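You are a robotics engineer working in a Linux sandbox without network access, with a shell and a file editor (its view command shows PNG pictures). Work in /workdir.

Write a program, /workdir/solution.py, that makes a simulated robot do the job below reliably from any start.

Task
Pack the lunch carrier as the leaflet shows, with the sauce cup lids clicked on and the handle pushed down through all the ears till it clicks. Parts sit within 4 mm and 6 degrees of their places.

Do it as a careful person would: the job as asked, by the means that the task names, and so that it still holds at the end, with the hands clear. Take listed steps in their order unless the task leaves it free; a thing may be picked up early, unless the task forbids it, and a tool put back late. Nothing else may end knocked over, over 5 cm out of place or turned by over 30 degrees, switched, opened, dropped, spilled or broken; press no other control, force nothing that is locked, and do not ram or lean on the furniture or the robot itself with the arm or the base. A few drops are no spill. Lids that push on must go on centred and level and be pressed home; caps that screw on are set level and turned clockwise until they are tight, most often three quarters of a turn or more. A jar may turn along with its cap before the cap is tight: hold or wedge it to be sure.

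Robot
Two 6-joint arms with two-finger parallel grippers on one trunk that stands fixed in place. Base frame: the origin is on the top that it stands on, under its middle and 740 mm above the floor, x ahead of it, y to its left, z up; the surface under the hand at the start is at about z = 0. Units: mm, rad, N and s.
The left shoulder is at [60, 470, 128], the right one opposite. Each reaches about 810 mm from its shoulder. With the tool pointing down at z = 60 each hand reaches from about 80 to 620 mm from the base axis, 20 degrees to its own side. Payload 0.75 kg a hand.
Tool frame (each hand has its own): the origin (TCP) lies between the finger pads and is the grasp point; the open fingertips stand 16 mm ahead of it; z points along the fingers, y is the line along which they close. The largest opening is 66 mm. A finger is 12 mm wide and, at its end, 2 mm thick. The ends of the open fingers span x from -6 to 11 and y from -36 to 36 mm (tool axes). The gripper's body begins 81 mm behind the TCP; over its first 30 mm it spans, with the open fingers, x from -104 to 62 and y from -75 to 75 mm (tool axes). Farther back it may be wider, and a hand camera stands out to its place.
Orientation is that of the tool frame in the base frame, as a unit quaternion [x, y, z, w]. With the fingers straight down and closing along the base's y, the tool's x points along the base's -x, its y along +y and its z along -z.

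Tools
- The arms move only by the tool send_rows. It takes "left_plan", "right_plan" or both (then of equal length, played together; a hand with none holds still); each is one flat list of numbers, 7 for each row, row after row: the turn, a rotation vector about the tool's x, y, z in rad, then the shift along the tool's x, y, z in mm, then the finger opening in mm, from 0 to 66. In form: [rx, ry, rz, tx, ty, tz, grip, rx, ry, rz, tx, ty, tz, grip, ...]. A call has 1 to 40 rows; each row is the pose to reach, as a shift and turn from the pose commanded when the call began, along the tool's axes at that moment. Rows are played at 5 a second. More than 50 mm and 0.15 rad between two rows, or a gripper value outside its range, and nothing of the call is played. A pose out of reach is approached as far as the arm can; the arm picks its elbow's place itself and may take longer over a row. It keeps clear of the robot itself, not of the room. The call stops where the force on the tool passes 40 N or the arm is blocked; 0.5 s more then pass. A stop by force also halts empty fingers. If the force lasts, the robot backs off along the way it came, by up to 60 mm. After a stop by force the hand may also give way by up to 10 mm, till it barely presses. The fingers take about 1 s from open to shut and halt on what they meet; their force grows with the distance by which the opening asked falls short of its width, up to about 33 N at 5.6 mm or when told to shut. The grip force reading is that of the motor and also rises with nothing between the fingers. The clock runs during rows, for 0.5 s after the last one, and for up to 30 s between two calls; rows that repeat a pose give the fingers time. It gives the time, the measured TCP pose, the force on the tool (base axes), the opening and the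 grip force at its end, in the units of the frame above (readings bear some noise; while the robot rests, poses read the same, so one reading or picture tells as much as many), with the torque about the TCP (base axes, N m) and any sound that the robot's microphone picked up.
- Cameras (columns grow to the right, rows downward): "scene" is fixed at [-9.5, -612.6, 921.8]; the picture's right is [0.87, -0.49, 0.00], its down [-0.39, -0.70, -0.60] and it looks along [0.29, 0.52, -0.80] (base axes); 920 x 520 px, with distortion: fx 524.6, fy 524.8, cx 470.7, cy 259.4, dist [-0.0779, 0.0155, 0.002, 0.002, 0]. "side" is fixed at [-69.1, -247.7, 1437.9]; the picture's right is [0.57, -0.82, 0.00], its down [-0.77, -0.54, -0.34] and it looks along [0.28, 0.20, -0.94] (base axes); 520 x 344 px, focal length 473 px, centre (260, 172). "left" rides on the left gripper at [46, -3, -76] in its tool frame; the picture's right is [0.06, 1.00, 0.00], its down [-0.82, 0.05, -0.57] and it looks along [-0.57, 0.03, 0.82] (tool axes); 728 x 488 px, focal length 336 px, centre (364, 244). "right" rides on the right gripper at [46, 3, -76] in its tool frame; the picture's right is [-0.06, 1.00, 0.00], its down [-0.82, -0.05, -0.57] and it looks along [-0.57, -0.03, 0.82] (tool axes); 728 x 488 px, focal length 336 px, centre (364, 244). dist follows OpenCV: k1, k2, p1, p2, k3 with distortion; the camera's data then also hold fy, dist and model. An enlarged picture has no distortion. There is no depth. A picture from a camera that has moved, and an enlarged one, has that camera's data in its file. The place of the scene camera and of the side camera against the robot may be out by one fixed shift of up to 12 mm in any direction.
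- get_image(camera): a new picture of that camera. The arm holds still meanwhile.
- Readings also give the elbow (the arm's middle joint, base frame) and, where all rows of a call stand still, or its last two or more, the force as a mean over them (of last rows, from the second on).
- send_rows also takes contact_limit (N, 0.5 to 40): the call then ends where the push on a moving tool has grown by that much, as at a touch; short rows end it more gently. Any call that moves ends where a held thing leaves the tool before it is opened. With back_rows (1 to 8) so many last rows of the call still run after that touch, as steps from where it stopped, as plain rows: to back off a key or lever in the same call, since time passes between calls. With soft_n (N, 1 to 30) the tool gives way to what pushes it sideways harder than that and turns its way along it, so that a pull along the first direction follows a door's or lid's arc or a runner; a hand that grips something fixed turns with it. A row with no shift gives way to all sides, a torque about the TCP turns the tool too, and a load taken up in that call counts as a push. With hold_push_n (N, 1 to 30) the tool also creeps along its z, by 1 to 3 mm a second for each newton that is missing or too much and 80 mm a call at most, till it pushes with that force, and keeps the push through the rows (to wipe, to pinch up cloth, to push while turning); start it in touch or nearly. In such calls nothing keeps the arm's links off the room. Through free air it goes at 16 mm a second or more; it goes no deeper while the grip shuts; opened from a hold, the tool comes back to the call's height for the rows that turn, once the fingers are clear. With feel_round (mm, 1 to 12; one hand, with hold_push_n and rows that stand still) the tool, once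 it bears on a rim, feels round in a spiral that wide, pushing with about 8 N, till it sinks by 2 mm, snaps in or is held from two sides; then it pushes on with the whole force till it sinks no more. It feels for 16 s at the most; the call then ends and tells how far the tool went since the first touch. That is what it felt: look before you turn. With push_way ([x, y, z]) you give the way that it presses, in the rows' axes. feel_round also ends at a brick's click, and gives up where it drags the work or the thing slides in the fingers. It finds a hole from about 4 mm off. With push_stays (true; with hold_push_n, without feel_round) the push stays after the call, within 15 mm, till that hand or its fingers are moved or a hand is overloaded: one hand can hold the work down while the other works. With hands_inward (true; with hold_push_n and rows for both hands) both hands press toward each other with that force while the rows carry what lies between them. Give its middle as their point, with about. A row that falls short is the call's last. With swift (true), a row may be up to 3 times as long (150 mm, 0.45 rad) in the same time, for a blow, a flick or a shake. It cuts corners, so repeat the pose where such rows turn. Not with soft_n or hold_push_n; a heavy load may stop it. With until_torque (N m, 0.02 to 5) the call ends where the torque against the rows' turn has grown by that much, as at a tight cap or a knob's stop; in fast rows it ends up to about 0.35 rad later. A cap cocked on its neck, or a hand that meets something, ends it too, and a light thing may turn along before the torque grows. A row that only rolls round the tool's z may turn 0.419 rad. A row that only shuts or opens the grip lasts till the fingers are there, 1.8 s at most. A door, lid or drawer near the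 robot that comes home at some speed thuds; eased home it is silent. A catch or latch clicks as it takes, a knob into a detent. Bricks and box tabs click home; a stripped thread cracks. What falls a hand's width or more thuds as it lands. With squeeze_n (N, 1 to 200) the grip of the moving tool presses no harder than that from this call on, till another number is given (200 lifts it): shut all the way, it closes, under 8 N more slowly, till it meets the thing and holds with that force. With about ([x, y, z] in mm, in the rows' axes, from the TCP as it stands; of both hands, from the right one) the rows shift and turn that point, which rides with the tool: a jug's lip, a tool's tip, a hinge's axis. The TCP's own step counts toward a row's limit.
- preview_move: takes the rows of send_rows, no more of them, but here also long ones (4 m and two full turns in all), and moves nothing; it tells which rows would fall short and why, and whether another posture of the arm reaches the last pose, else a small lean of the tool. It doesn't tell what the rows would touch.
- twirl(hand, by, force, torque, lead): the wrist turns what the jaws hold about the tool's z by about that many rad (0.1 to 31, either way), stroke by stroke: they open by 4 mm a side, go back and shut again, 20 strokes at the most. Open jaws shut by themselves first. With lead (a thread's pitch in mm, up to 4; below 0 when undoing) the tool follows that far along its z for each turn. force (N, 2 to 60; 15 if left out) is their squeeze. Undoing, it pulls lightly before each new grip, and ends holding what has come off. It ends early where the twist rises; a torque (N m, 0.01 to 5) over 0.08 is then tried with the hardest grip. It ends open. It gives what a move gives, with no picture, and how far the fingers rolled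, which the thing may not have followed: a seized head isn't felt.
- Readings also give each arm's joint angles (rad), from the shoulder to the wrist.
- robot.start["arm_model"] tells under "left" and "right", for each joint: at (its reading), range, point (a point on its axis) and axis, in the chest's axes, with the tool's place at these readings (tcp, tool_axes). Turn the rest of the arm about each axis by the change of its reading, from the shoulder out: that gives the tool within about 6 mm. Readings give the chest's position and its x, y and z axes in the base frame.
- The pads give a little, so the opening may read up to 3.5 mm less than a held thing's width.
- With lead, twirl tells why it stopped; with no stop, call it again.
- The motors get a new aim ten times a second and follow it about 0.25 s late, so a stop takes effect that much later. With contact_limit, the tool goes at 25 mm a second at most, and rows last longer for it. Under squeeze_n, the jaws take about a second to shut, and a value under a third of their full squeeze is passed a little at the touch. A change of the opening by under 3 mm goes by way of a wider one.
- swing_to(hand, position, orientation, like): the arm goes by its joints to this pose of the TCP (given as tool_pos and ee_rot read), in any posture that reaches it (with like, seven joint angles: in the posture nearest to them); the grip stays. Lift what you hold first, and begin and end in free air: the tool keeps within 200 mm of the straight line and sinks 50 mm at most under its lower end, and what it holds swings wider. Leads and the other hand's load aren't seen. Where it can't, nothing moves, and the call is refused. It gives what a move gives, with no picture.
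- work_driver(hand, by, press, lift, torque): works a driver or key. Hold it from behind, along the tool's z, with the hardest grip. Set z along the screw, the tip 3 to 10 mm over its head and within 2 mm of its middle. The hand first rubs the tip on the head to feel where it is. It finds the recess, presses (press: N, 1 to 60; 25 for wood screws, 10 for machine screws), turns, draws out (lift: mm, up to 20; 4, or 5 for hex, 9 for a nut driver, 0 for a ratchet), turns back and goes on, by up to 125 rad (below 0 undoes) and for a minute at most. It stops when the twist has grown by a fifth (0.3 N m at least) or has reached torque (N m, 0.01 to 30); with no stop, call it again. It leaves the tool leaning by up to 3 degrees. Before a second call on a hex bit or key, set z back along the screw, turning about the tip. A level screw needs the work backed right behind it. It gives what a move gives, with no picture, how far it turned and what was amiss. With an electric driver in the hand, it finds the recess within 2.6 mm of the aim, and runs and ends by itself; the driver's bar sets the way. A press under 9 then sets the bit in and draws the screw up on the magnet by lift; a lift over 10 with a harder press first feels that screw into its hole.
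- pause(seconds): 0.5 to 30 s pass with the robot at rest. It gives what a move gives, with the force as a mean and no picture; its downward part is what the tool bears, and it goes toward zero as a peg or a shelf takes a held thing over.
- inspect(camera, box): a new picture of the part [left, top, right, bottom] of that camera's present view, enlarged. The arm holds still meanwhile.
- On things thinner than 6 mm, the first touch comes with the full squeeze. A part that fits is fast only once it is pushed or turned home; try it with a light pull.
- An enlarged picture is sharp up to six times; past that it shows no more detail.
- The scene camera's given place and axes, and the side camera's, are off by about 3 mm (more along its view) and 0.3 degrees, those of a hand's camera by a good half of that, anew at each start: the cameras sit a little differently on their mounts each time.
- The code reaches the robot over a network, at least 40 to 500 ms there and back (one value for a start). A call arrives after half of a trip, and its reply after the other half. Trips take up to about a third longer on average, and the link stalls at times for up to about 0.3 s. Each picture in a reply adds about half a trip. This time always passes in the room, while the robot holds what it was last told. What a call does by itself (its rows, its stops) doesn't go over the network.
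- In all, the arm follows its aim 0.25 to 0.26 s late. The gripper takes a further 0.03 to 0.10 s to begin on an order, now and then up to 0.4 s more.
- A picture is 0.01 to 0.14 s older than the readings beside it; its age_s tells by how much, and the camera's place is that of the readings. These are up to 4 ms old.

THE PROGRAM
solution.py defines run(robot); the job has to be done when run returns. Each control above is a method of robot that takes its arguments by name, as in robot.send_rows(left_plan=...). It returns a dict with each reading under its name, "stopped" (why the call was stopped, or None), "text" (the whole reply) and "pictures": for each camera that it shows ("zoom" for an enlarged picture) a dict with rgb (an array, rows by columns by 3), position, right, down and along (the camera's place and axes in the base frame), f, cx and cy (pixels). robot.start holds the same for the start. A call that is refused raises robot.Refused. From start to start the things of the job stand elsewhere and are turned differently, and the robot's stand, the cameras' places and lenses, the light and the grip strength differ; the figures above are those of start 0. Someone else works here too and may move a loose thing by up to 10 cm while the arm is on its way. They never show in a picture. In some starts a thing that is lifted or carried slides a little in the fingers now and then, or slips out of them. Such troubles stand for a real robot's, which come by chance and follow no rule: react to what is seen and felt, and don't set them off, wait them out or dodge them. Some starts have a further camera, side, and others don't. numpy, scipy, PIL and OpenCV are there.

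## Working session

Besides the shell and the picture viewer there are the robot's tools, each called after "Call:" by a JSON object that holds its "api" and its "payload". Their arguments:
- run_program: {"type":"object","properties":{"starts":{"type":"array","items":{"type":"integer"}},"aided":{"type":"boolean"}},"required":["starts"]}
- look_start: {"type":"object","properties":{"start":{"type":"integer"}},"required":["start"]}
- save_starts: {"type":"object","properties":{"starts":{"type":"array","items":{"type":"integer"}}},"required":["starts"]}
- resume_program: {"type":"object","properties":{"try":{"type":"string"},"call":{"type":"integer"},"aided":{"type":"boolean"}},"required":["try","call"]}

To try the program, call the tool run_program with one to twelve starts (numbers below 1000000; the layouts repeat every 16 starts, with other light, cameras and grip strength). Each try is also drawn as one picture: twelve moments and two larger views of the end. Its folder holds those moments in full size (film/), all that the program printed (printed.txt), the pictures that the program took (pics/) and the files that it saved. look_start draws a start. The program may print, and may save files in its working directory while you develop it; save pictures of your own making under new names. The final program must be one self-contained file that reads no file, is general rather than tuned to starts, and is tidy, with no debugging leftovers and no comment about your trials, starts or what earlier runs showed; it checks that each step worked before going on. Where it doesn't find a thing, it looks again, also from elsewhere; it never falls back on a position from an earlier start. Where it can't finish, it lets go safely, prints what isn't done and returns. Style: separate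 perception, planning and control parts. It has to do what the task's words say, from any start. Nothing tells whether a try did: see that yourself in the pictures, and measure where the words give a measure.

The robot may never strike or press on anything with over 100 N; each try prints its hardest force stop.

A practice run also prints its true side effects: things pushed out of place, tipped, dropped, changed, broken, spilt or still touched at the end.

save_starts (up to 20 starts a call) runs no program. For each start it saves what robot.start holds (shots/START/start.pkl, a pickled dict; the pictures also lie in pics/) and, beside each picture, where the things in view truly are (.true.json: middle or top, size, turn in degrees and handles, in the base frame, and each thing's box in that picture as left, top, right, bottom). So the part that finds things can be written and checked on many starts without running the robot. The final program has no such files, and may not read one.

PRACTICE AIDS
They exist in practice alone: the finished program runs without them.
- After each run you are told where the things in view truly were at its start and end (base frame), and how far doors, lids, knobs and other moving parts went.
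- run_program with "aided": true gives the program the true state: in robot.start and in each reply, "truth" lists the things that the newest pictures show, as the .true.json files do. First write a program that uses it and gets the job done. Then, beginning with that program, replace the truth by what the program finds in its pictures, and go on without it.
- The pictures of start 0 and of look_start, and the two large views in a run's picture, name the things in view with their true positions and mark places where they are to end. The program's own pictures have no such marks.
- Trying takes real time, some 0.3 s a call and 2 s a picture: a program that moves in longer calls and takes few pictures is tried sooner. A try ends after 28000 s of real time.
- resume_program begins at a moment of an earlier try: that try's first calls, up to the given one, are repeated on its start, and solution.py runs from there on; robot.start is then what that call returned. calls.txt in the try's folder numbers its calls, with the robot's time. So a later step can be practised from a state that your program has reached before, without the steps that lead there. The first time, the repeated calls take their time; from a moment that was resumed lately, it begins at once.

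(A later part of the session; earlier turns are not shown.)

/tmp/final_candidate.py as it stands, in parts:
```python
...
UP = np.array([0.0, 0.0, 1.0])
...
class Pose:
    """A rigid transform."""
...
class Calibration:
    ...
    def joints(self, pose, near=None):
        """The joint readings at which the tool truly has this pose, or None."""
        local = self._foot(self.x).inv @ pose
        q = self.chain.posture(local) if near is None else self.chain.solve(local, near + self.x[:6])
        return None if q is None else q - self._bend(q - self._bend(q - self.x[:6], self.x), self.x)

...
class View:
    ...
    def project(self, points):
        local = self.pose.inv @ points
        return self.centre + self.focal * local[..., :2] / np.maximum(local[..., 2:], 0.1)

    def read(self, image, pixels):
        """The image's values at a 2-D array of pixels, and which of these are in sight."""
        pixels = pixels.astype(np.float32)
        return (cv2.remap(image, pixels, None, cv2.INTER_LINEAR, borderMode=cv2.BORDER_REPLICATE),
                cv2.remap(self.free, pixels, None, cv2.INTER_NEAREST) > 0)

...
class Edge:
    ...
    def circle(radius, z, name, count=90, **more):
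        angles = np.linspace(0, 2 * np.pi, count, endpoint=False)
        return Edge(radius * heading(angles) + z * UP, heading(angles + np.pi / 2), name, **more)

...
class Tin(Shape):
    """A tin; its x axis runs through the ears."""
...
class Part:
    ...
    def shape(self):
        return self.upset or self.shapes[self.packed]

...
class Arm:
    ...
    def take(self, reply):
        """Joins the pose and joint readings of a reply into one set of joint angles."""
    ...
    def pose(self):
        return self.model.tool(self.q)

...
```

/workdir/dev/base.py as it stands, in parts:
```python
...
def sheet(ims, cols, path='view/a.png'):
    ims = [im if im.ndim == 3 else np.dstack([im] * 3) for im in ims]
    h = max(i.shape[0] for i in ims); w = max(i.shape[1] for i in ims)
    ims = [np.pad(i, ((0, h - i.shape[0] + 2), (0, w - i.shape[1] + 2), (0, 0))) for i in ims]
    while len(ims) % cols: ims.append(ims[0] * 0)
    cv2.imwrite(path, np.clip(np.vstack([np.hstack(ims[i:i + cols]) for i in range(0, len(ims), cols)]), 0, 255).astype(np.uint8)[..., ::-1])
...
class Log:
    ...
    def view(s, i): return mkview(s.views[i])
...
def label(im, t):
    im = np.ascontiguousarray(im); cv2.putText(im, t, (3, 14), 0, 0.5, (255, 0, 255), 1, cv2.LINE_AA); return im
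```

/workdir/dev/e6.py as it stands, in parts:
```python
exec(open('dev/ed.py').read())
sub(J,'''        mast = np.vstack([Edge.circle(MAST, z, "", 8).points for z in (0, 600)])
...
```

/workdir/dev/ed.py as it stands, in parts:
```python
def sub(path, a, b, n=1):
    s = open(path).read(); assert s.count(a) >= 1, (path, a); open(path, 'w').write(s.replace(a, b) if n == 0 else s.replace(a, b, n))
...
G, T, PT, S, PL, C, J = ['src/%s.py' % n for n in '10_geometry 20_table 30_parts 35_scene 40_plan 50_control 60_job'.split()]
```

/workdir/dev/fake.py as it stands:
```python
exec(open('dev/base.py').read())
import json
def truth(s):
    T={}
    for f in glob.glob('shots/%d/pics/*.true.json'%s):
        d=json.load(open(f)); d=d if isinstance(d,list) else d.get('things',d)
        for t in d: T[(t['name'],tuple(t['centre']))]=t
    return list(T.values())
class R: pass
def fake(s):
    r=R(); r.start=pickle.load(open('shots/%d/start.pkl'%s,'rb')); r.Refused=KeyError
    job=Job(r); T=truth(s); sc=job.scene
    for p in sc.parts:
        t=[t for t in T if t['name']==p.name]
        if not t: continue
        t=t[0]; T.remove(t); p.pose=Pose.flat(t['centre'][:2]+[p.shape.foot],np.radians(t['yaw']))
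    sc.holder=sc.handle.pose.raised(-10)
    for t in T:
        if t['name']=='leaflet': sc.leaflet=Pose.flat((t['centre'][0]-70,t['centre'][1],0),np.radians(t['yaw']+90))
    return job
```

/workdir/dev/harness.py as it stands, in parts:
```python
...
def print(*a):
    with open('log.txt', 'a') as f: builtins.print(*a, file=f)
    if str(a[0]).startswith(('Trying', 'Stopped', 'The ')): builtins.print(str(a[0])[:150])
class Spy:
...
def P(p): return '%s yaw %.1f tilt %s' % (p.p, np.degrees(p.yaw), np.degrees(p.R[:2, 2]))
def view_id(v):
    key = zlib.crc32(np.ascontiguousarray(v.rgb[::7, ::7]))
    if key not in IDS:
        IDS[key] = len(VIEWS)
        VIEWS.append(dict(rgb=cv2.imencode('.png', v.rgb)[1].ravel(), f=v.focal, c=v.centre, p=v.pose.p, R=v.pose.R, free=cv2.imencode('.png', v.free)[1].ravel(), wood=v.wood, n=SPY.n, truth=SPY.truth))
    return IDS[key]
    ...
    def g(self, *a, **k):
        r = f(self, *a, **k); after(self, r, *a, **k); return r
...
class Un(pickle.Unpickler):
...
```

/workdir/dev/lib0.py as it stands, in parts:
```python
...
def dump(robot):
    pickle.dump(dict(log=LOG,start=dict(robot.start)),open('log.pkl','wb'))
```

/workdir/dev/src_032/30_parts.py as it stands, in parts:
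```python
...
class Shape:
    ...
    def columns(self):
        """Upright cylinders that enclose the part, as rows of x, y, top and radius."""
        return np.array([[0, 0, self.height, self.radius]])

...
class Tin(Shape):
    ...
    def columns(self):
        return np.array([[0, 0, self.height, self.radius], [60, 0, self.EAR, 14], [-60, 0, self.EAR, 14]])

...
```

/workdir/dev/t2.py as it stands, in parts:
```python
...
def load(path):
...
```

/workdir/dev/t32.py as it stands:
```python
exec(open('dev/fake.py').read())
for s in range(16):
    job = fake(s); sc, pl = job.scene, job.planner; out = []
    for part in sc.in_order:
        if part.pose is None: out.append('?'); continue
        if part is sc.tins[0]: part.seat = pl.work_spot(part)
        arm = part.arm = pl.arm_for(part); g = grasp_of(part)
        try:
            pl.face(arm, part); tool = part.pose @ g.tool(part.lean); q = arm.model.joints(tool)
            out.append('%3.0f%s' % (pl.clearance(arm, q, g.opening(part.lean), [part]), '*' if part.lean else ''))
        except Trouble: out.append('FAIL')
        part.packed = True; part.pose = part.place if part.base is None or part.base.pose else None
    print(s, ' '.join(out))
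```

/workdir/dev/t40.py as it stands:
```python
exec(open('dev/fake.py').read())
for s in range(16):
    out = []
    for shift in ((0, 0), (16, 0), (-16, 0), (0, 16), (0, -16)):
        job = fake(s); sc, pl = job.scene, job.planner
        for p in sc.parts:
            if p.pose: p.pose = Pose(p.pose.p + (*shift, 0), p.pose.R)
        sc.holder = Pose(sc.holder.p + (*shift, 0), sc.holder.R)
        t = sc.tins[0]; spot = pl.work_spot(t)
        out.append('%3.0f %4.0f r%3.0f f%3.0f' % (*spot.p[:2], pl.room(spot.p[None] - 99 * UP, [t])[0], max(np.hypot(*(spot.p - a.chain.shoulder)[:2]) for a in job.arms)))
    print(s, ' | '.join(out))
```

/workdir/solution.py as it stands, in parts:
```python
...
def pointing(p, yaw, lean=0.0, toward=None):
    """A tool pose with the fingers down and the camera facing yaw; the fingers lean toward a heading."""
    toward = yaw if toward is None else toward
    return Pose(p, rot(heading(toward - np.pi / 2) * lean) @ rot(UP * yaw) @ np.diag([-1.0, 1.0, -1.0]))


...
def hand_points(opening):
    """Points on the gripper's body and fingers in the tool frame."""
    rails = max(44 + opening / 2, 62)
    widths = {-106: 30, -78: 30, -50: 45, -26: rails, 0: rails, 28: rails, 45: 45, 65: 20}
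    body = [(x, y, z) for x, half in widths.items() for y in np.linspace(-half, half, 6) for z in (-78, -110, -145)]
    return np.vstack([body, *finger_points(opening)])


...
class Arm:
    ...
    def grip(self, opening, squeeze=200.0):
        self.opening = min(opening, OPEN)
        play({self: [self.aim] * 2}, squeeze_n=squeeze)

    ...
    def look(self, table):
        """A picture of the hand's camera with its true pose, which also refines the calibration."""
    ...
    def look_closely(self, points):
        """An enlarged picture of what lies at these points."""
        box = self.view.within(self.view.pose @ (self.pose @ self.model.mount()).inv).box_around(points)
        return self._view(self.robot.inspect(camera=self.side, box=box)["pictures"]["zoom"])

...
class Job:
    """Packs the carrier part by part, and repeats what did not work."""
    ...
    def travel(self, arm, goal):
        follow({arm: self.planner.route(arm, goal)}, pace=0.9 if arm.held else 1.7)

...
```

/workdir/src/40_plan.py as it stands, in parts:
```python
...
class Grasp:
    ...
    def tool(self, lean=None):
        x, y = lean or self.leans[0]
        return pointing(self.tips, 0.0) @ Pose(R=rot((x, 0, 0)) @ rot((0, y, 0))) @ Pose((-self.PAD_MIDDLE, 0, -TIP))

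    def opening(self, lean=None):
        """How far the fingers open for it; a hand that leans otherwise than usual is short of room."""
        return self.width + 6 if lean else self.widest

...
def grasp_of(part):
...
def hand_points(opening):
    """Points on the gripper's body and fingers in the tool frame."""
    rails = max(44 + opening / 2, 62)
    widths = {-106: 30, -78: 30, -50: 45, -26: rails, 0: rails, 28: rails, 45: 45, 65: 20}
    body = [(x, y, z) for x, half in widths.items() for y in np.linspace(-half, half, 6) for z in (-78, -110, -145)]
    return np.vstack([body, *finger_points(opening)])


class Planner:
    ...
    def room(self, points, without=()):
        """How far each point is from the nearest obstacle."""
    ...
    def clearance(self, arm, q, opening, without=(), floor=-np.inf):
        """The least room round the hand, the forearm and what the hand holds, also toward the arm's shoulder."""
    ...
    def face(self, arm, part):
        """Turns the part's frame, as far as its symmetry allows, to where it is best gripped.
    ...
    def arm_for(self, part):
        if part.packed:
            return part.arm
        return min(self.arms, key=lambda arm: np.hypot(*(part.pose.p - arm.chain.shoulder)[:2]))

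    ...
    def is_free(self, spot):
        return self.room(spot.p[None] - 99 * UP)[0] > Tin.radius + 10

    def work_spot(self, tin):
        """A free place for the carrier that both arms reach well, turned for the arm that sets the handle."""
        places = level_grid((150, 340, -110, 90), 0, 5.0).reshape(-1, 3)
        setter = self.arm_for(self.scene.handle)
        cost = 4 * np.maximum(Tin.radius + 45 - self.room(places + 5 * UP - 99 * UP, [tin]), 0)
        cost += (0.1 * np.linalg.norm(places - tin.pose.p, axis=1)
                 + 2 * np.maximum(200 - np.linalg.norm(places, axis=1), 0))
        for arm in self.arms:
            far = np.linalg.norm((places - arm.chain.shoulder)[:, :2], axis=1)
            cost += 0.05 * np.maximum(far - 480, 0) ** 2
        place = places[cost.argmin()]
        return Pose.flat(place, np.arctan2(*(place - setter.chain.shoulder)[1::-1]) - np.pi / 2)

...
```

```bash
cd /workdir && cat dev/ed.py && python - <<'EOF'
exec(open('dev/ed.py').read())
sub(PL, '''        return self.room(spot.p[None] - 99 * UP)[0] > Tin.radius + 10
''', '''        return self.room(spot.p[None] - 99 * UP)[0] > Tin.radius + 5
''')
sub(PL, '''        setter = self.arm_for(self.scene.handle)
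        cost = 4 * np.maximum(Tin.radius + 45 - self.room(places + 5 * UP - 99 * UP, [tin]), 0)
''', '''        setter = self.arm_for(self.scene.handle)
        cost = np.interp(self.room(places - 99 * UP, [tin]) - Tin.radius, (5, 12, 24, 45), (2000, 300, 84, 0))
''')
EOF
python dev/t40.py
```

```text
def sub(path, a, b, n=1):
    s = open(path).read(); assert s.count(a) >= 1, (path, a); open(path, 'w').write(s.replace(a, b) if n == 0 else s.replace(a, b, n))
def between(path, a, b, new):
    s = open(path).read(); i = s.index(a); j = s.index(b, i + 1) if b else len(s); open(path, 'w').write(s[:i] + new + s[j:])
G, T, PT, S, PL, C, J = ['src/%s.py' % n for n in '10_geometry 20_table 30_parts 35_scene 40_plan 50_control 60_job'.split()]
0 265  -20 r 90 f531 | 275  -20 r 87 f535 | 275  -15 r105 f531 | 260  -20 r100 f529 | 280  -15 r 87 f533
1 230   10 r108 f509 | 245   10 r107 f514 | 220    5 r109 f501 | 245    5 r106 f510 | 215    5 r107 f500
2 200    0 r124 f491 | 200    0 r116 f491 | 200    0 r134 f491 | 200    0 r120 f491 | 200    0 r111 f491
3 255  -10 r 95 f518 | 260   -5 r 87 f515 | 255  -15 r106 f523 | 270    0 r105 f515 | 245  -20 r 87 f524
4 160  -30 r106 f510 | 165  -25 r108 f506 | 195  -40 r100 f528 | 195  -25 r104 f513 | 155  -40 r104 f519
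5 245  -10 r 87 f515 | 255    0 r 85 f509 | 230  -10 r 87 f509 | 250   -5 r 90 f512 | 235  -10 r 84 f511
6 250    0 r 99 f507 | 265    5 r 99 f517 | 230    5 r 97 f505 | 250    5 r 97 f512 | 245   -5 r 98 f510
7 200  -25 r107 f514 | 200  -25 r104 f514 | 215  -15 r107 f509 | 200  -10 r108 f500 | 250  -20 r106 f525
8 265  -15 r104 f527 | 255  -20 r 92 f527 | 250  -15 r105 f521 | 250  -15 r107 f521 | 275  -15 r100 f531
9 240  -20 r 91 f522 | 250  -20 r 88 f526 | 250  -20 r103 f526 | 245  -20 r107 f524 | 255  -25 r 88 f532
10 200  -35 r 84 f524 | 155    0 r 89 f480 | 195  -40 r 87 f527 | 210  -25 r 88 f517 | 155  -25 r 84 f504
11 200    0 r107 f490 | 205   -5 r107 f497 | 200    0 r114 f490 | 200    0 r121 f490 | 220   -5 r107 f501
12 195  -40 r 95 f528 | 180  -40 r101 f524 | 260  -20 r100 f529 | 195  -35 r106 f523 | 165  -45 r 91 f526
13 190  -15 r107 f502 | 200  -10 r107 f500 | 180  -20 r107 f505 | 200   -5 r106 f495 | 170  -15 r108 f497
14 200   -5 r107 f495 | 200   -5 r107 f495 | 200   -5 r108 f495 | 200    0 r118 f491 | 200  -20 r106 f510
15 200    0 r145 f490 | 200    0 r145 f490 | 200    0 r145 f490 | 200    0 r145 f490 | 200    0 r133 f490
```

```bash
cd /workdir && cat > dev/t41.py <<'EOF'
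import pickle, sys, numpy as np
L = pickle.load(open('runs/%s/log.pkl' % sys.argv[1], 'rb')); last = None
for k, name, kw, r in L['log']:
    t = [t for t in r.get('truth') or [] if t['name'] == sys.argv[2]]
    if t and name in ('get_image', 'inspect'):
        now = (t[0]['centre'], t[0]['yaw'], t[0].get('tilt'))
        if now != last: print(k, now)
        last = now
EOF
python dev/t41.py 035_start48 "carrier handle"; python dev/t41.py 035_start48 "handle holder"; grep -n "^STEP\|TROUBLE" runs/035_start48/log.txt | cut -c1-120 | head -30
```

```text
1 ([446.0, -195.0, 107.0], -82.0, 2)
420 ([449.0, -186.0, 113.0], -82.0, 7)
431 ([451.0, -184.0, 115.0], -82.0, 8)
495 ([454.0, -195.0, 107.0], -82.0, 4)
1 ([449.0, -195.0, 25.0], -82.0, 0)
1:STEP survey after call 0 t=0 cpu 0
4:STEP 1 teal tin after call 33 t=45 cpu 19
37:STEP 2 sauce cup after call 64 t=113 cpu 21
59:STEP 7 spring roll after call 96 t=169 cpu 22
91:STEP 8 spring roll after call 128 t=226 cpu 23
122:STEP 7 spring roll after call 157 t=298 cpu 23
154:STEP 7 spring roll after call 187 t=352 cpu 24
178:STEP 7 spring roll after call 209 t=400 cpu 25
191:   TROUBLE ('the spring roll does not lie flat',) ['work', 'work', 'advance', 'advance', 'pack', 'take_hold']
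195:STEP recover after call 220 t=417 cpu 25
200:STEP 7 spring roll after call 222 t=422 cpu 25
250:STEP 8 spring roll after call 267 t=501 cpu 26
275:STEP 7 spring roll after call 290 t=553 cpu 27
299:   TROUBLE ('stopped in row 5 (right hand): the held thing left the tool; the commanded pose is now the measured one
303:STEP recover after call 310 t=582 cpu 27
308:STEP survey after call 312 t=586 cpu 27
311:STEP 7 spring roll after call 345 t=633 cpu 31
330:   TROUBLE ('the spring roll is not to be seen',) ['advance', 'advance', 'pack', 'take_hold', 'approach', 'find']
334:STEP recover after call 367 t=674 cpu 32
339:STEP survey after call 369 t=679 cpu 32
342:STEP 7 spring roll after call 402 t=726 cpu 36
385:STEP 8 spring roll after call 444 t=802 cpu 38
414:STEP 7 spring roll after call 471 t=867 cpu 39
456:STEP 8 spring roll after call 508 t=927 cpu 40
480:STEP 7 spring roll after call 530 t=976 cpu 40
528:STEP 8 spring roll after call 573 t=1047 cpu 42
551:STEP 7 spring roll after call 594 t=1093 cpu 42
```

```bash
cd /workdir && sed -n 292,372p runs/035_start48/log.txt | cut -c1-170; cat dev/t37.py; ls runs/035_start48/pics | sed -n 1,400p | awk -F_ '$1>=400 && $1<=432' | tr '\n' ' '
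```

```text
   fit141 Roll v2 share 0.69 moved [ 0.2 -0.5 -0. ] [-0.   0.   0.4] -> [ 348.4 -214.8    4. ]
   fit142 Roll v2 share 0.98 moved [ 0.2  0.6 -3.9] [ 0.4 -0.5 -0.2] -> [ 348.6 -214.3    0.1]
   grip #306 right width 42.2 force 0.0
   go #307 miss [-0.9  0.5  0.3]
   go #308 miss [-0.5 -0.6 -0.5]
   grip #309 right width 28.5 force 10.1
   #310 stopped in row 5 (right hand): the held thing left the tool; the commanded pose is now the measured one
   TROUBLE ('stopped in row 5 (right hand): the held thing left the tool; the commanded pose is now the measured one',) ['bring', 'carry', 'g', 'go', 'follow', 'play']
Trying again: stopped in row 5 (right hand): the held thing left the tool; the commanded pose is now the measured one
  TRUE teal tin [-0.4  0.9 26. ] yaw 0 tilt 0; cream tin [ 0.  0. 72.] yaw 0 tilt 0
  SEEN teal tin [ 0.1  0.  -0. ] yaw -0.1; cream tin [ 0.   0.  46.3] yaw 0.0
STEP recover after call 310 t=582 cpu 27
   grip #311 right width 19.2 force 0.0
   go #312 miss [1.2 0.9 3.1]
  TRUE teal tin [-0.4  0.9 26. ] yaw 0 tilt 0; cream tin [ 0.  0. 72.] yaw 0 tilt 0
  SEEN teal tin [ 0.1  0.  -0. ] yaw -0.1; cream tin [ 0.   0.  46.3] yaw 0.0
STEP survey after call 312 t=586 cpu 27
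  TRUE teal tin [-0.4  0.9 26. ] yaw 0 tilt 0; cream tin [ 0.  0. 72.] yaw 0 tilt 0
  SEEN teal tin [ 0.1  0.  -0. ] yaw -0.1; cream tin [ 0.   0.  46.3] yaw 0.0
STEP 7 spring roll after call 345 t=633 cpu 31
   fit156 Roll v2 share 0.51 moved [ 0.1 -0.8 -0. ] [-0.   0.  -0.1] -> [ 348.2 -215.7    4. ]
   fit157 Roll v2 share 0.93 moved [ 0.6  1.  -3.6] [ 0.2 -2.1  0.1] -> [ 348.8 -214.7    0.4]
   fit158 RollOnEdge v2 share 0.43 moved [-2.5 -0.4 -0. ] [ 0.  -0.  -0.3] -> [ 345.6 -215.3    4. ]
   fit159 RollOnEdge v2 share 0.46 moved [-0.5 -0.  -1.9] [-0.3  2.7  0.4] -> [ 345.1 -215.3    2.1]
   fit160 RollOnBevel v2 share 0.48 moved [-0.8 -1.  -0. ] [-0.   0.   0.3] -> [ 347.2 -215.9    4. ]
   fit161 RollOnBevel v2 share 0.54 moved [ 0.9  0.2 -1.3] [ 0.  -2.3 -0.6] -> [ 348.1 -215.7    2.7]
   fit162 RollOnBevel v2 share 0.35 moved [-0.9 -0.5 -0. ] [ 0.  -0.   0.2] -> [ 347.2 -215.3    4. ]
   fit163 RollOnBevel v2 share 0.58 moved [-0.1  0.  -3.2] [-1.1  0.7  0.2] -> [ 347.  -215.3    0.8]
   fit164 Roll v2 share 0.51 moved [ 0.1 -0.8 -0. ] [-0.   0.  -0.1] -> [ 348.2 -215.7    4. ]
   fit165 Roll v2 share 0.93 moved [ 0.6  1.  -3.6] [ 0.2 -2.1  0.1] -> [ 348.8 -214.7    0.4]
   fit166 Roll v1 share 0.90 moved [ 0.1  0.4 -0. ] [-0.   0.   0.2] -> [ 348.3 -215.3    4. ]
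   fit167 Roll v1 share 1.00 moved [ 0.1  0.7 -3.2] [-0.   0.2 -0.1] -> [ 348.4 -214.6    0.8]
   grip #360 right width 41.8 force 0.1
   go #361 miss [0.4 0.7 0.7]
   fit168 Roll v1 share 0.00 moved [0. 0. 0.] [0. 0. 0.] -> [ 348.3 -215.3    4. ]
   fit169 Roll v1 share 0.00 moved [0. 0. 0.] [0. 0. 0.] -> [ 348.3 -215.3    4. ]
   fit170 Roll v1 share 0.11 moved [3.  1.3 0. ] [-0.   0.   3.8] -> [ 351.3 -214.     4. ]
   fit171 Roll v1 share 0.30 moved [ 1.5 -1.6  0.6] [-0.   0.2  4.2] -> [ 352.8 -215.7    4.6]
   TROUBLE ('the spring roll is not to be seen',) ['advance', 'advance', 'pack', 'take_hold', 'approach', 'find']
Trying again: the spring roll is not to be seen
  TRUE teal tin [-0.4  0.9 26. ] yaw 0 tilt 0; cream tin [ 0.  0. 72.] yaw 0 tilt 0
  SEEN teal tin [ 0.1  0.  -0. ] yaw -0.1; cream tin [ 0.   0.  46.3] yaw 0.0
STEP recover after call 367 t=674 cpu 32
   grip #368 right width 47.7 force 0.0
   go #369 miss [-0.7  0.1 -1.5]
  TRUE teal tin [-0.4  0.9 26. ] yaw 0 tilt 0; cream tin [ 0.  0. 72.] yaw 0 tilt 0
  SEEN teal tin [ 0.1  0.  -0. ] yaw -0.1; cream tin [ 0.   0.  46.3] yaw 0.0
STEP survey after call 369 t=679 cpu 32
  TRUE teal tin [-0.4  0.9 26. ] yaw 0 tilt 0; cream tin [ 0.  0. 72.] yaw 0 tilt 0
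  SEEN teal tin [ 0.1  0.  -0. ] yaw -0.1; cream tin [ 0.   0.  46.3] yaw 0.0
STEP 7 spring roll after call 402 t=726 cpu 36
   fit185 Roll v2 share 0.96 moved [ 0.2 -0.3  0. ] [ 0.  -0.  -0.3] -> [ 357.1 -130.9    0. ]
   fit186 Roll v2 share 0.84 moved [ 0.1 -0.1  0.4] [-0.2 -1.3 -0. ] -> [ 357.1 -131.     0.4]
   fit187 RollOnEdge v2 share 0.49 moved [-2.6 -0.5 -0. ] [-0.   0.  -0.3] -> [ 354.3 -131.1   -0. ]
   fit188 RollOnEdge v2 share 0.46 moved [-1.1 -0.3  0.7] [-0.8  4.8  0.1] -> [ 353.1 -131.5    0.7]
   fit189 RollOnBevel v2 share 0.43 moved [-0.7 -0.6  0. ] [ 0.  -0.  -1.2] -> [ 356.1 -131.2    0. ]
   fit190 RollOnBevel v2 share 0.53 moved [ 0.4 -0.8  2.7] [-0.7 -1.8  0.7] -> [ 356.5 -132.     2.7]
   fit191 RollOnBevel v2 share 0.57 moved [-1.2 -0.4 -0. ] [-0.  -0.  -0.3] -> [ 355.7 -131.    -0. ]
   fit192 RollOnBevel v2 share 0.59 moved [ 0.  -0.1 -0.2] [-0.5  0.  -0. ] -> [ 355.7 -131.1   -0.2]
   fit193 Roll v2 share 0.96 moved [ 0.2 -0.3  0. ] [ 0.  -0.  -0.3] -> [ 357.1 -130.9    0. ]
   fit194 Roll v2 share 0.84 moved [ 0.1 -0.1  0.4] [-0.2 -1.3 -0. ] -> [ 357.1 -131.     0.4]
   fit195 Roll v1 share 0.97 moved [-0.2  0.2  0. ] [ 0.  -0.   0.1] -> [ 356.8 -130.7    0. ]
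   fit196 Roll v1 share 1.00 moved [-0.1 -0.7  2.4] [-0.6  0.  -0. ] -> [ 356.7 -131.4    2.4]
   grip #417 right width 41.8 force 0.0
   go #418 miss [18.8 13.5 53.7]
   fit197 Roll v1 share 1.00 moved [0.2 0.7 0. ] [ 0.   0.  -0.3] -> [ 357.1 -130.     0. ]
   fit198 Roll v1 share 1.00 moved [-0.2 -1.3  2.9] [-0.3  0.3  0.1] -> [ 356.9 -131.3    2.9]
   fit199 Roll v2 share 0.95 moved [-0.1 -0.5  0. ] [ 0.  -0.   0.2] -> [ 356.9 -130.5    0. ]
   fit200 Roll v2 share 0.99 moved [-0.1 -0.9  2.7] [-0.7  0.1 -0.1] -> [ 356.8 -131.5    2.7]
   grip #421 right width 41.8 force 0.1
   go #422 miss [-2.3 -0.4 -4.8]
   go #423 miss [-0.5 -1.5 -2.5]
   go #424 miss [-0.1 -0.3 -1.7]
   go #425 miss [ 0.2  0.3 -0.2]
   grip #426 right width 30.0 force 9.4
   go #427 miss [ 0.2 -1.1 -4. ] held [132.3 -81.9  -2.3] yaw 106.6 tilt [0.3 0.8] F [-0.5, -0.2, -5.5] 
   fit201 Roll v2 share 0.85 moved [-0.  0.  0.] [0.  0.1 0. ] -> [ 2.3  0.  26.7]
   fit202 Roll v2 share 0.84 moved [ 0.2  0.  -0.3] [0.  0.9 0. ] -> [ 2.4  0.  26.4]
   fit203 Tin v2 share 1.00 moved [ 0.1  0.3 -0. ] [-0.  -0.  -0.6] -> [264.1 -17.4  46.3]
   go #433 miss [-0.7  0.  -1.3] held [ 0.6  0.3 46.7] yaw 0.3 tilt [ 0.  -0.2] F [2.8, 8.9, 1.0] 
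   go #434 miss [-0.7  0.1 -0.3] held [ 0.7  0.2 29.5] yaw 0.3 tilt [ 0. -0.] F [0.3, 1.6, 2.6] 
exec(open('dev/base.py').read())
ims = []
for a in sys.argv[2:]:
    if '_' in a: s = a; continue
    f = glob.glob('runs/%s/pics/%03d_*.png' % (s.replace('_', '_start'), int(a)))[0]
    ims.append(label(cv2.resize(cv2.imread(f)[..., ::-1], (300, 200), interpolation=cv2.INTER_AREA), s[4:] + ' ' + a))
sheet(ims, int(sys.argv[1]))
400_right.json 400_right.png 401_zoom.json 401_zoom.png 404_right.json 404_right.png 408_right.json 408_right.png 413_right.json 413_right.png 416_zoom.json 416_zoom.png 417_zoom.json 417_zoom.png 418_zoom.json 418_zoom.png 419_zoom.json 419_zoom.png 421_left.json 421_left.png 423_right.json 423_right.png 426_left.json 426_left.png 428_right.json 428_right.png 431_left.json 431_left.png 
```

```bash
cd /workdir && cat > dev/t42.py <<'EOF'
import sys, glob
src = ''.join(open(f).read() for f in sorted(glob.glob('src/*.py'))) + open('dev/harness.py').read()
exec(src); print = builtins.print
class R: Refused = KeyError
SPY = R()
job, _ = Un(open('runs/035_start48/state402.pkl', 'rb')).load()
part = job.scene.in_order[6]; pl = job.planner; arm = part.arm
print(len(part.tried_grasps))
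pl.face(arm, part); g = grasp_of(part); tool = part.pose @ g.tool(part.lean); q = arm.model.joints(tool)
print(part.name, part.pose.p, np.degrees(tool.yaw), part.lean, pl.clearance(arm, q, g.opening(part.lean), [part]))
h = job.scene.handle
print('handle columns in tool', tool.inv @ (h.pose @ h.shape.columns()[:, :3]))
L = pickle.load(open('runs/035_start48/log.pkl', 'rb'))
for n, name, kw, r in L['log'][413:428]:
    if name == 'send_rows':
        arm.take(r); print(n, P(arm.pose), r['right_wrist_force'], 'handle ends in tool', arm.pose.inv @ (h.pose @ h.shape.columns()[[0, -1], :3]).ravel().reshape(2, 3))
EOF
python dev/t42.py; sed -n 470,486p src/30_parts.py; python dev/t37.py 3 035_48 413 416 421 423 426 428 >/dev/null; grep -n "^41[4-9]\|^42[0-2]" runs/035_start48/calls.txt | cut -c1-200
```

```text
2
spring roll [ 356.8 -130.6    0. ] -98.13916400719448 None 2.5286048228869618
handle columns in tool [[ 108.9 -115.1 -175.5]
 [  87.3 -109.  -175.5]
 [  65.8 -102.8 -175.5]
 [  44.2  -96.7 -175.5]
 [  22.7  -90.6 -175.5]
 [   1.1  -84.5 -175.5]]
414 [ 355.9 -145.   149. ] yaw -98.6 tilt [-0.1 -0.4] [-4.3, -8.6, -3.2] handle ends in tool [[  91.5 -114.7  -54.4]
 [ -16.   -83.2  -55.2]]
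417 [ 356.6 -143.9  149.1] yaw -98.8 tilt [ 0.1 -0.2] [-2.1, -3.5, -0.2] handle ends in tool [[  92.1 -114.6  -54.2]
 [ -15.3  -82.9  -54.7]]
418 [ 376.  -114.7  119.7] yaw -98.1 tilt [6.7 5.8] [-2.9, -5.7, 38.6] handle ends in tool [[ 114.2 -107.7  -87.8]
 [   7.2  -76.2  -78.4]]
421 [ 370.4 -109.5  118.3] yaw -96.7 tilt [6.7 5.9] [-4.4, -2.8, 37.5] handle ends in tool [[ 120.9 -111.4  -89.3]
 [  13.2  -82.3  -79.7]]
422 [ 355.  -128.4   41.2] yaw -98.8 tilt [-0.7 -0.2] [-1.3, 0.2, 2.4] handle ends in tool [[ 107.8 -116.6 -163.6]
 [   0.4  -84.9 -163.8]]
423 [ 356.8 -129.5   43.4] yaw -98.3 tilt [-0.2 -0.6] [-1.5, -0.8, 1.9] handle ends in tool [[ 108.8 -115.2 -159.7]
 [   1.2  -84.3 -160.7]]
424 [ 357.2 -128.3   26.8] yaw -98.3 tilt [-0.3 -0.4] [0.8, 1.7, 2.6] handle ends in tool [[ 110.  -114.6 -176.7]
 [   2.4  -83.8 -177.5]]
425 [ 357.5 -127.7   28.2] yaw -98.3 tilt [-0.1  0. ] [0.8, 1.6, 3.1] handle ends in tool [[ 109.1 -114.6 -176. ]
 [   1.5  -83.8 -176. ]]
426 [ 357.2 -128.2   26.6] yaw -98.2 tilt [-0.4 -0. ] [-2.2, -0.2, 3.3] handle ends in tool [[ 109.1 -113.9 -178. ]
 [   1.4  -83.3 -177.9]]
427 [ 357.4 -129.3   77.6] yaw -98.3 tilt [-0.6 -0.6] [-0.5, -0.2, -5.5] handle ends in tool [[ 108.8 -113.9 -126.2]
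 [   1.2  -83.  -127.2]]
428 [268.6  -0.5 144.7] yaw -24.8 tilt [-0.1 -0.1] [-5.0, -12.0, -3.5] handle ends in tool [[275.3 150.3 -59.1]
 [215.2  55.8 -59.3]]
class Handle(Shape):
    """The carrier's handle; its origin lies between the tips of its legs and its x axis runs through them."""

    radius, height, level, least, foot, clicks = 66.0, 194.0, 184.5, 0.35, 10.0, True
    SEAT = 19.0
    GRIP = spindle([(0, 9.5), (25, 9.2), (52, 7.5)], level)

    LEGS = np.array([[(x + dx, sign * y, z) for y, z in ((2, 0), (7, 15), (7, 184)) for sign in (-1, 1)
                      for dx in (-1.25, 1.25)] for x in (-64.75, 64.75)])
    BAR = np.array([(x, y, z) for x in (-63.5, 63.5) for y in (-7, 7) for z in (153.5, 156)])

    def hull(self):
        return np.array([(x, y, z) for x in (-66, 66) for y in (-7, 7) for z in (0, 100, self.height)], float)

    def columns(self):
        return np.array([[x, 0, self.height, 16] for x in np.linspace(-56, 56, 6)])

414:414 747.9 s send_rows
415:415 749.2 s pause
416:416 749.4 s get_image
417:417 750.9 s send_rows
418:418 753.5 s send_rows
419:419 754.7 s pause
420:420 754.9 s get_image
421:421 756.2 s send_rows
422:422 759.4 s send_rows
```

```bash
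cd /workdir && cat > dev/t43.py <<'EOF'
exec(open('dev/base.py').read())
L = Log('035_48')
ims = []
log = {n: r for n, name, kw, r in L.log if 'right_width' in r}
for i, d in enumerate(L.views):
    if 408 < d['n'] < 445: print(i, d['n'], d['p'].round(), d['f'])
EOF
python dev/t43.py; ls runs/035_start48/film; grep -n "rails\|RAIL" -r dev/*.py | cut -c1-150 | head
```

```text
110 413 [ 237. -174.  196.] [853.8 853.8]
111 413 [ 344. -190.  225.] [840.4 840.4]
112 416 [ 344. -189.  226.] [335.9 335.9]
113 420 [ 353. -165.  189.] [335.9 335.9]
114 432 [ 46.   5. -76.] [335.9 335.9]
115 432 [-163. -357. -214.] [1619.5 1619.5]
116 437 [ 46.   5. -76.] [335.9 335.9]
117 437 [-168. -356. -245.] [1672.7 1672.7]
118 444 [322. -51. 313.] [335.9 335.9]
119 444 [269. 394. 353.] [1672.7 1672.7]
00_0s.png
01_42s.png
02_101s.png
03_142s.png
04_204s.png
05_286s.png
06_355s.png
07_489s.png
08_674s.png
09_832s.png
10_972s.png
11_1093s.png
```

View /workdir/view/a.png

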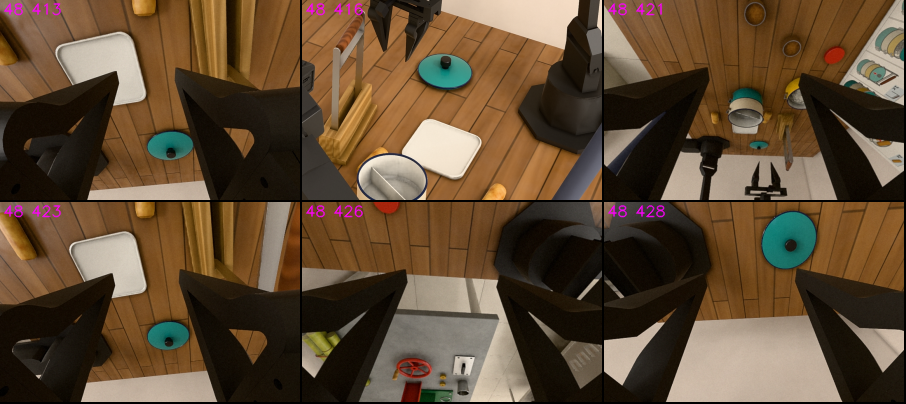

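```bash
cd /workdir && cat >> dev/t42.py <<'EOF'
print('handle est', P(h.pose), 'roll est', P(part.pose))
for n, name, kw, r in L['log'][410:445]:
    if name in ('get_image', 'inspect'): print(n, [(t['name'], t['centre'], t['size'], t['yaw'], t['tilt'], t.get('handles')) for t in r['truth'] if t['name'] in ('carrier handle',) or t['name'] == 'spring roll' and t['centre'][0] > 330])
EOF
python dev/t42.py | tail -9
cat > dev/t43.py <<'EOF'
exec(open('dev/base.py').read())
L = Log('035_48')
sheet([L.view(i).rgb for i in (112, 113)], 2)
EOF
python dev/t43.py
```

```text
413 [('spring roll', [352.0, -129.0, 13.0], [76.0, 30.0, 25.0], -98.0, 0, None), ('carrier handle', [446.0, -195.0, 107.0], [132.0, 19.0, 194.0], -82.0, 2, None)]
416 [('spring roll', [352.0, -129.0, 13.0], [76.0, 30.0, 25.0], -98.0, 0, None), ('carrier handle', [446.0, -195.0, 107.0], [132.0, 19.0, 194.0], -82.0, 2, None)]
420 [('spring roll', [352.0, -129.0, 13.0], [76.0, 30.0, 25.0], -98.0, 0, None), ('carrier handle', [449.0, -186.0, 113.0], [132.0, 19.0, 194.0], -82.0, 7, None)]
431 [('carrier handle', [451.0, -184.0, 115.0], [132.0, 19.0, 194.0], -82.0, 8, None)]
432 [('carrier handle', [451.0, -184.0, 115.0], [132.0, 19.0, 194.0], -82.0, 8, None)]
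436 [('carrier handle', [451.0, -184.0, 115.0], [132.0, 19.0, 194.0], -82.0, 8, None)]
437 [('carrier handle', [451.0, -184.0, 115.0], [132.0, 19.0, 194.0], -82.0, 8, None)]
443 [('carrier handle', [451.0, -184.0, 115.0], [132.0, 19.0, 194.0], -82.0, 8, None)]
444 [('carrier handle', [451.0, -184.0, 115.0], [132.0, 19.0, 194.0], -82.0, 8, None)]
```

View /workdir/view/a.png

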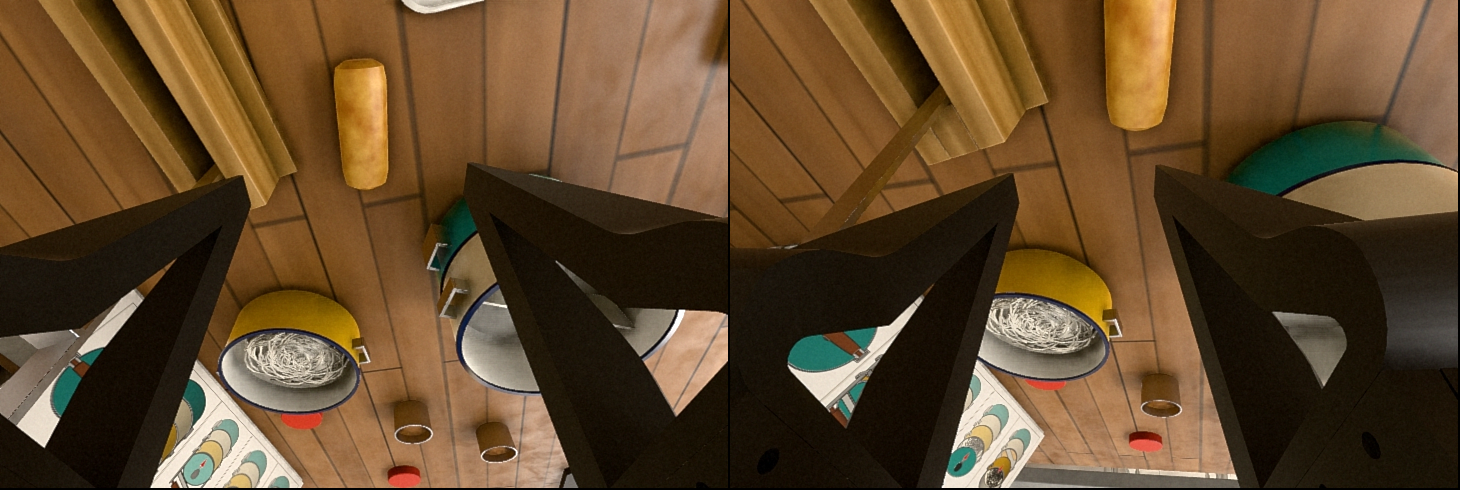

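```bash
cd /workdir && cat dev/mk.sh; tail -n +80 dev/harness.py; cat > dev/x5.py <<'EOF'
# fixture: pictures of the right hand at several openings
def pack(job, _):
    left, right = job.arms; out = []
    job.travel(left, pointing((280, 250, 250), -np.pi / 2, 0.9))
    for yaw in (-90, 0, 90):
        job.travel(right, pointing((280, -130, 250), np.radians(yaw)))
        for opening in (66, 42, 0):
            right.grip(opening); right.look(job.table); left.look(job.table)
            v = left.look_closely(right.pose @ (np.vstack([hand_points(66), [(0, 0, -260)]]) * 1.15))
            out.append((view_id(v), right.pose.p, right.pose.R, opening))
    pickle.dump(out, open('hand.pkl', 'wb')); raise Enough
Job.pack = pack
EOF
dev/mk.sh 11 - 0 dev/x5.py; tail -3 solution.py
```

```text
#!/bin/bash
# mk.sh [last step] [run dir] [first step] [extra file]
cd /workdir; cat src/[0-6]*.py dev/harness.py $4 > solution.py
echo "LAST = ${1:-99}" >> solution.py
if [ -n "$2" ] && [ "$2" != "-" ]; then echo "RESUME = ('$2', $3)" >> solution.py; else echo "RESUME = None" >> solution.py; fi
python3 -c "import runpy; runpy.run_path('solution.py')"
    what = 'recover' if job.troubled else 'survey' if job.scene.missing() else '%d %s' % (k, todo[0].name)
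    if k > LAST and what[0].isdigit(): raise Enough
    print('STEP %s after call %d t=%.0f cpu %.0f' % (what, SPY.n, SPY.t, time.process_time())); STEPS.append(what.split()[0][:3])
    _advance(job)
    if job.scene.top.pose: report(job)
Job.advance = advance; STEPS = []
def trouble_init(s, *a):
    Exception.__init__(s, *a); print('   TROUBLE', a, [f.name for f in traceback.extract_stack()[-7:-1]])
Trouble.__init__ = trouble_init
_work = Job.work
def work(job):
    try: _work(job)
    except Exception: print(traceback.format_exc()); raise
Job.work = work
def run(robot):
    global SPY, Job
    SPY = Spy(robot); t0 = time.time()
    try:
        if RESUME:
            job, SPY.n = Un(open('/workdir/runs/%s/state%d.pkl' % RESUME, 'rb')).load()
            Job.__init__ = lambda s, r: s.__dict__.update(job.__dict__)
        _run(SPY)
    except Enough: pass
    finally:
        builtins.print(' '.join(STEPS), '| calls', SPY.n, 'real', int(time.time() - t0))
        pickle.dump(dict(log=SPY.log, views=VIEWS, fits=FITS, learn=LEARN, adapt=ADAPT), open('log.pkl', 'wb'))
import sys
Job.pack = pack
LAST = 11
RESUME = None
```

Call:
{"api": "run_program", "payload": {"starts": [2], "aided": true}}

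```text
start 2: the program ran to its end; ended at 132 s after 92 calls; force stops 0; side effects: none; picture: runs/036_start2/film.png
truly, at the start (base frame, mm): teal tin middle [261.0, -38.0, 26.0], turned -94.0 degrees; cream tin middle [95.0, 154.0, 26.0], turned -96.0 degrees; yellow tin middle [467.0, 74.0, 26.0], turned 178.0 degrees; tin lid middle [297.0, -415.0, 17.0], turned -145.0 degrees; sauce cup middle [326.0, 311.0, 16.0], turned 104.0 degrees; spring roll middle [147.0, -329.0, 13.0], turned 26.0 degrees; sauce cup middle [320.0, 142.0, 16.0], turned -54.0 degrees; spring roll middle [127.0, -151.0, 13.0], turned 17.0 degrees; sauce cup lid middle [438.0, 294.0, 6.0], turned -97.0 degrees; sauce cup lid middle [453.0, 193.0, 6.0], turned 42.0 degrees; carrier handle middle [416.0, -135.0, 107.0], turned -73.0 degrees; handle holder middle [418.0, -134.0, 25.0], turned -73.0 degrees; square dish middle [257.0, -245.0, 4.0], turned -90.0 degrees; leaflet middle [676.0, 137.0, 133.0], turned -91.0 degrees
truly, at the end (base frame, mm): teal tin middle [261.0, -38.0, 26.0], turned -94.0 degrees; cream tin middle [95.0, 154.0, 26.0], turned -96.0 degrees; yellow tin middle [467.0, 74.0, 26.0], turned 178.0 degrees; tin lid middle [297.0, -415.0, 17.0], turned -145.0 degrees; sauce cup middle [326.0, 311.0, 16.0], turned 104.0 degrees; spring roll middle [147.0, -329.0, 13.0], turned 26.0 degrees; sauce cup middle [320.0, 142.0, 16.0], turned -54.0 degrees; spring roll middle [127.0, -151.0, 13.0], turned 17.0 degrees; sauce cup lid middle [438.0, 294.0, 6.0], turned -97.0 degrees; sauce cup lid middle [453.0, 193.0, 6.0], turned 42.0 degrees; carrier handle middle [416.0, -135.0, 107.0], turned -73.0 degrees; handle holder middle [418.0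, -134.0, 25.0], turned -73.0 degrees; square dish middle [257.0, -245.0, 4.0], turned -90.0 degrees; leaflet middle [676.0, 137.0, 133.0], turned -91.0 degrees
sur 1 | calls 92 real 184
```

```bash
cd /workdir && cat > dev/t44.py <<'EOF'
exec(open('dev/base.py').read())
L = Log('036_2'); ims = []
for i, p, R, opening in pickle.load(open('runs/036_start2/hand.pkl', 'rb')):
    v = L.view(i); T = Pose(p, R); im = (255 * (v.rgb / 255.) ** 0.5).astype(np.uint8)
    for q in v.project(T @ hand_points(opening)): cv2.circle(im, tuple(int(a) for a in q), 2, (0, 255, 0), -1)
    for q in v.project(T @ np.array([(x, y, -81) for x in (-27, 27) for y in (-75, 75)])): cv2.circle(im, tuple(int(a) for a in q), 3, (255, 0, 0), -1)
    k = 500 / max(im.shape[:2]); ims.append(label(cv2.resize(im, None, fx=k, fy=k, interpolation=cv2.INTER_AREA), str(opening)))
sheet(ims, 3)
EOF
python dev/t44.py
```

```text
(no output)
```

View /workdir/view/a.png

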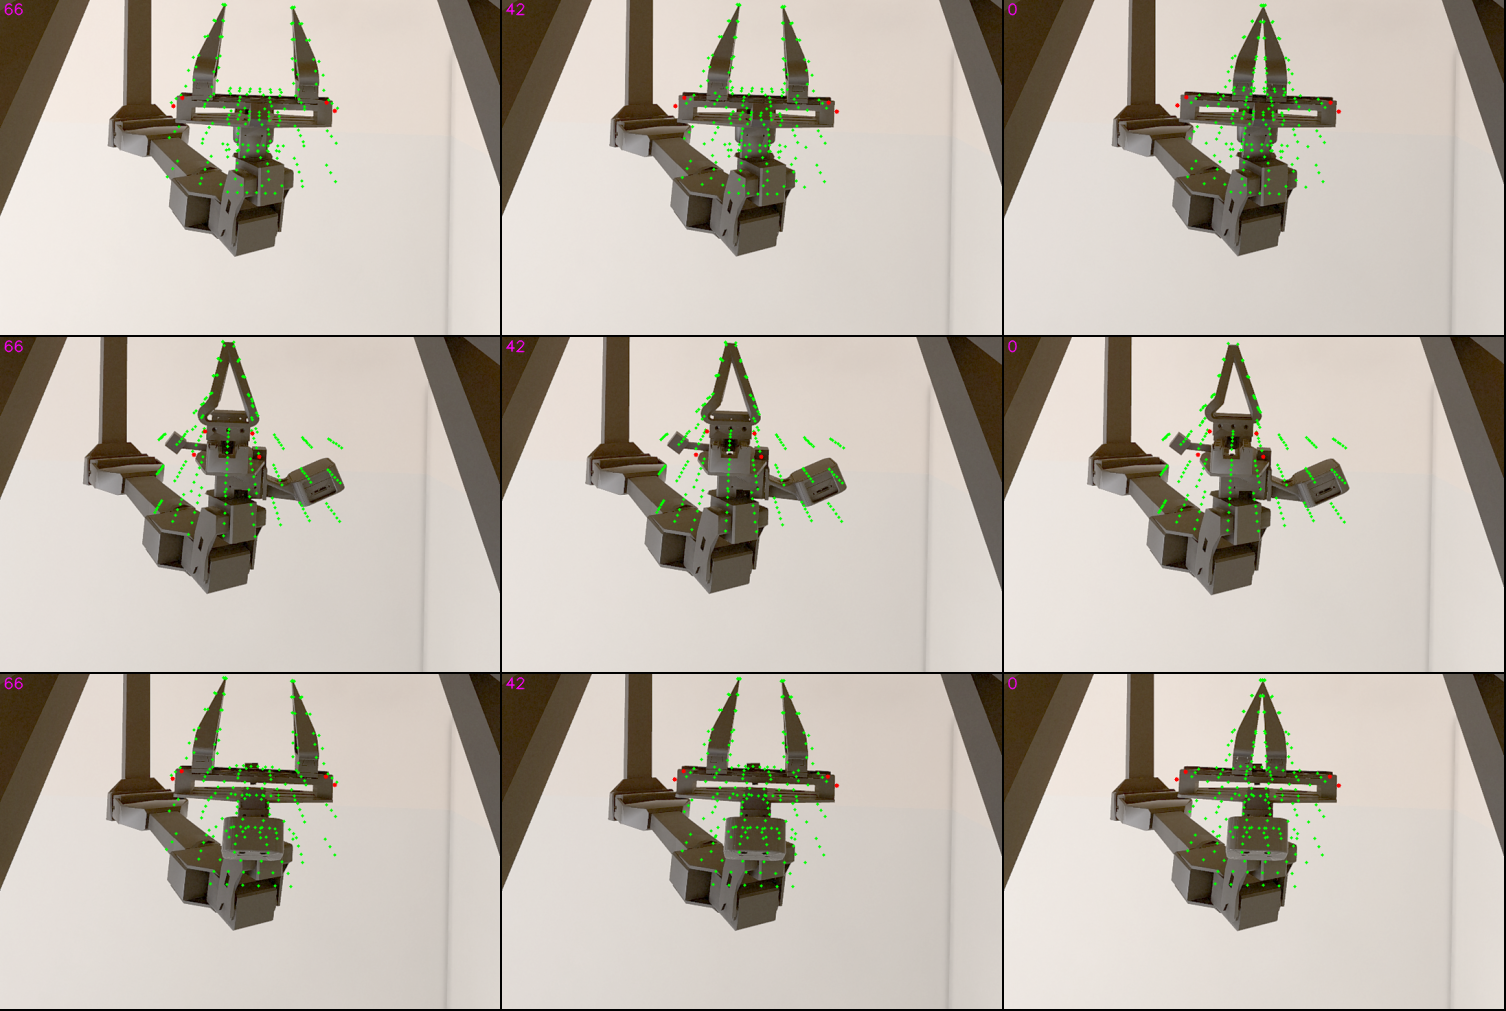

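```bash
cd /workdir && python dev/t32.py > /tmp/a.txt; python - <<'EOF'
exec(open('dev/ed.py').read())
sub(PL, '''    rails = max(44 + opening / 2, 62)
    widths = {-106: 30, -78: 30, -50: 45, -26: rails, 0: rails, 28: rails, 45: 45, 65: 20}
    body = [(x, y, z) for x, half in widths.items() for y in np.linspace(-half, half, 6) for z in (-78, -110, -145)]
''', '''    widths = {-106: 30, -85: 32, -64: 32, -43: 36, -23: 77, -8: 77, 8: 77, 23: 77, 44: 30, 65: 20}
    body = [(x, y, z) for x, half in widths.items() for y in np.linspace(-half, half, 2 + half // 10)
            for z in (-78, -110, -145)]
''')
EOF
python dev/t32.py > /tmp/b.txt; paste /tmp/a.txt /tmp/b.txt
```

```text
0  64  64  77 108  38  44  49   9  90 103  72	0  64  64  76 108  38  44  49  -1  90 103  72
1  78  43  45  45 106  64  12  16 101  47  91	1  72  43  45  45 106  64  12  16 102  47  91
2  56  62  53  36  34  26   6  44  82  81  72	2  50  62  53  36  34  26   6  42  82  81  72
3  64  36  42  40  50  64  26  12  29  48  72	3  59  36  42  40  51  64  26  12  29  48  72
4  64  39  62  38  43  64  58  19  85  92 100	4  64  39  62  38  43  64  58  19  85  84  94
5  64  65  38  48   7  56  77   8  58  63  93	5  64  65  38  47   7  56  77   8  56  63  93
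6  60  43  37  44  12  64   2   3  -1 104  72	6  54  43  37  44  12  64   2   3  -1 104  70
7  78  34  42  38  41  64  23  56  77  83  89	7  78  34  42  38  41  64  23  56  77  77  88
8  63  39  43  62  37  43  56  42 122  35  76	8  63  39  43  63  37  43  56  42 122  35  71
9  64  44  71  41  47  48  47  49 100  71  76	9  64  44  71  41  47  48  48  49 100  69  71
10  45  58  57  48  52  41  43   8  77  72  73	10  33  58  57  48  52  41  43   8  77  65  73
11  64  54  81  19  73  62  26  57  54 104 116	11  64  54  81  19  75  62  26  57  43 104 113
12  65  35  46  87  71  64  61  29 115 120  72	12  64  35  46  87  71  64  60  29 104 111  72
13  64  63  35  69  64  58   8  30  77  59  98	13  64  63  35  69  64  58   8  30  77  59  98
14  64  35  42  65  45  64  20  36  64  73  92	14  64  35  42  65  45  64  20  36  64  64  87
15  64  72  40  55  24  64  68  49  78  33  71	15  64  72  40  55  24  64  68  49  77  33  68
```

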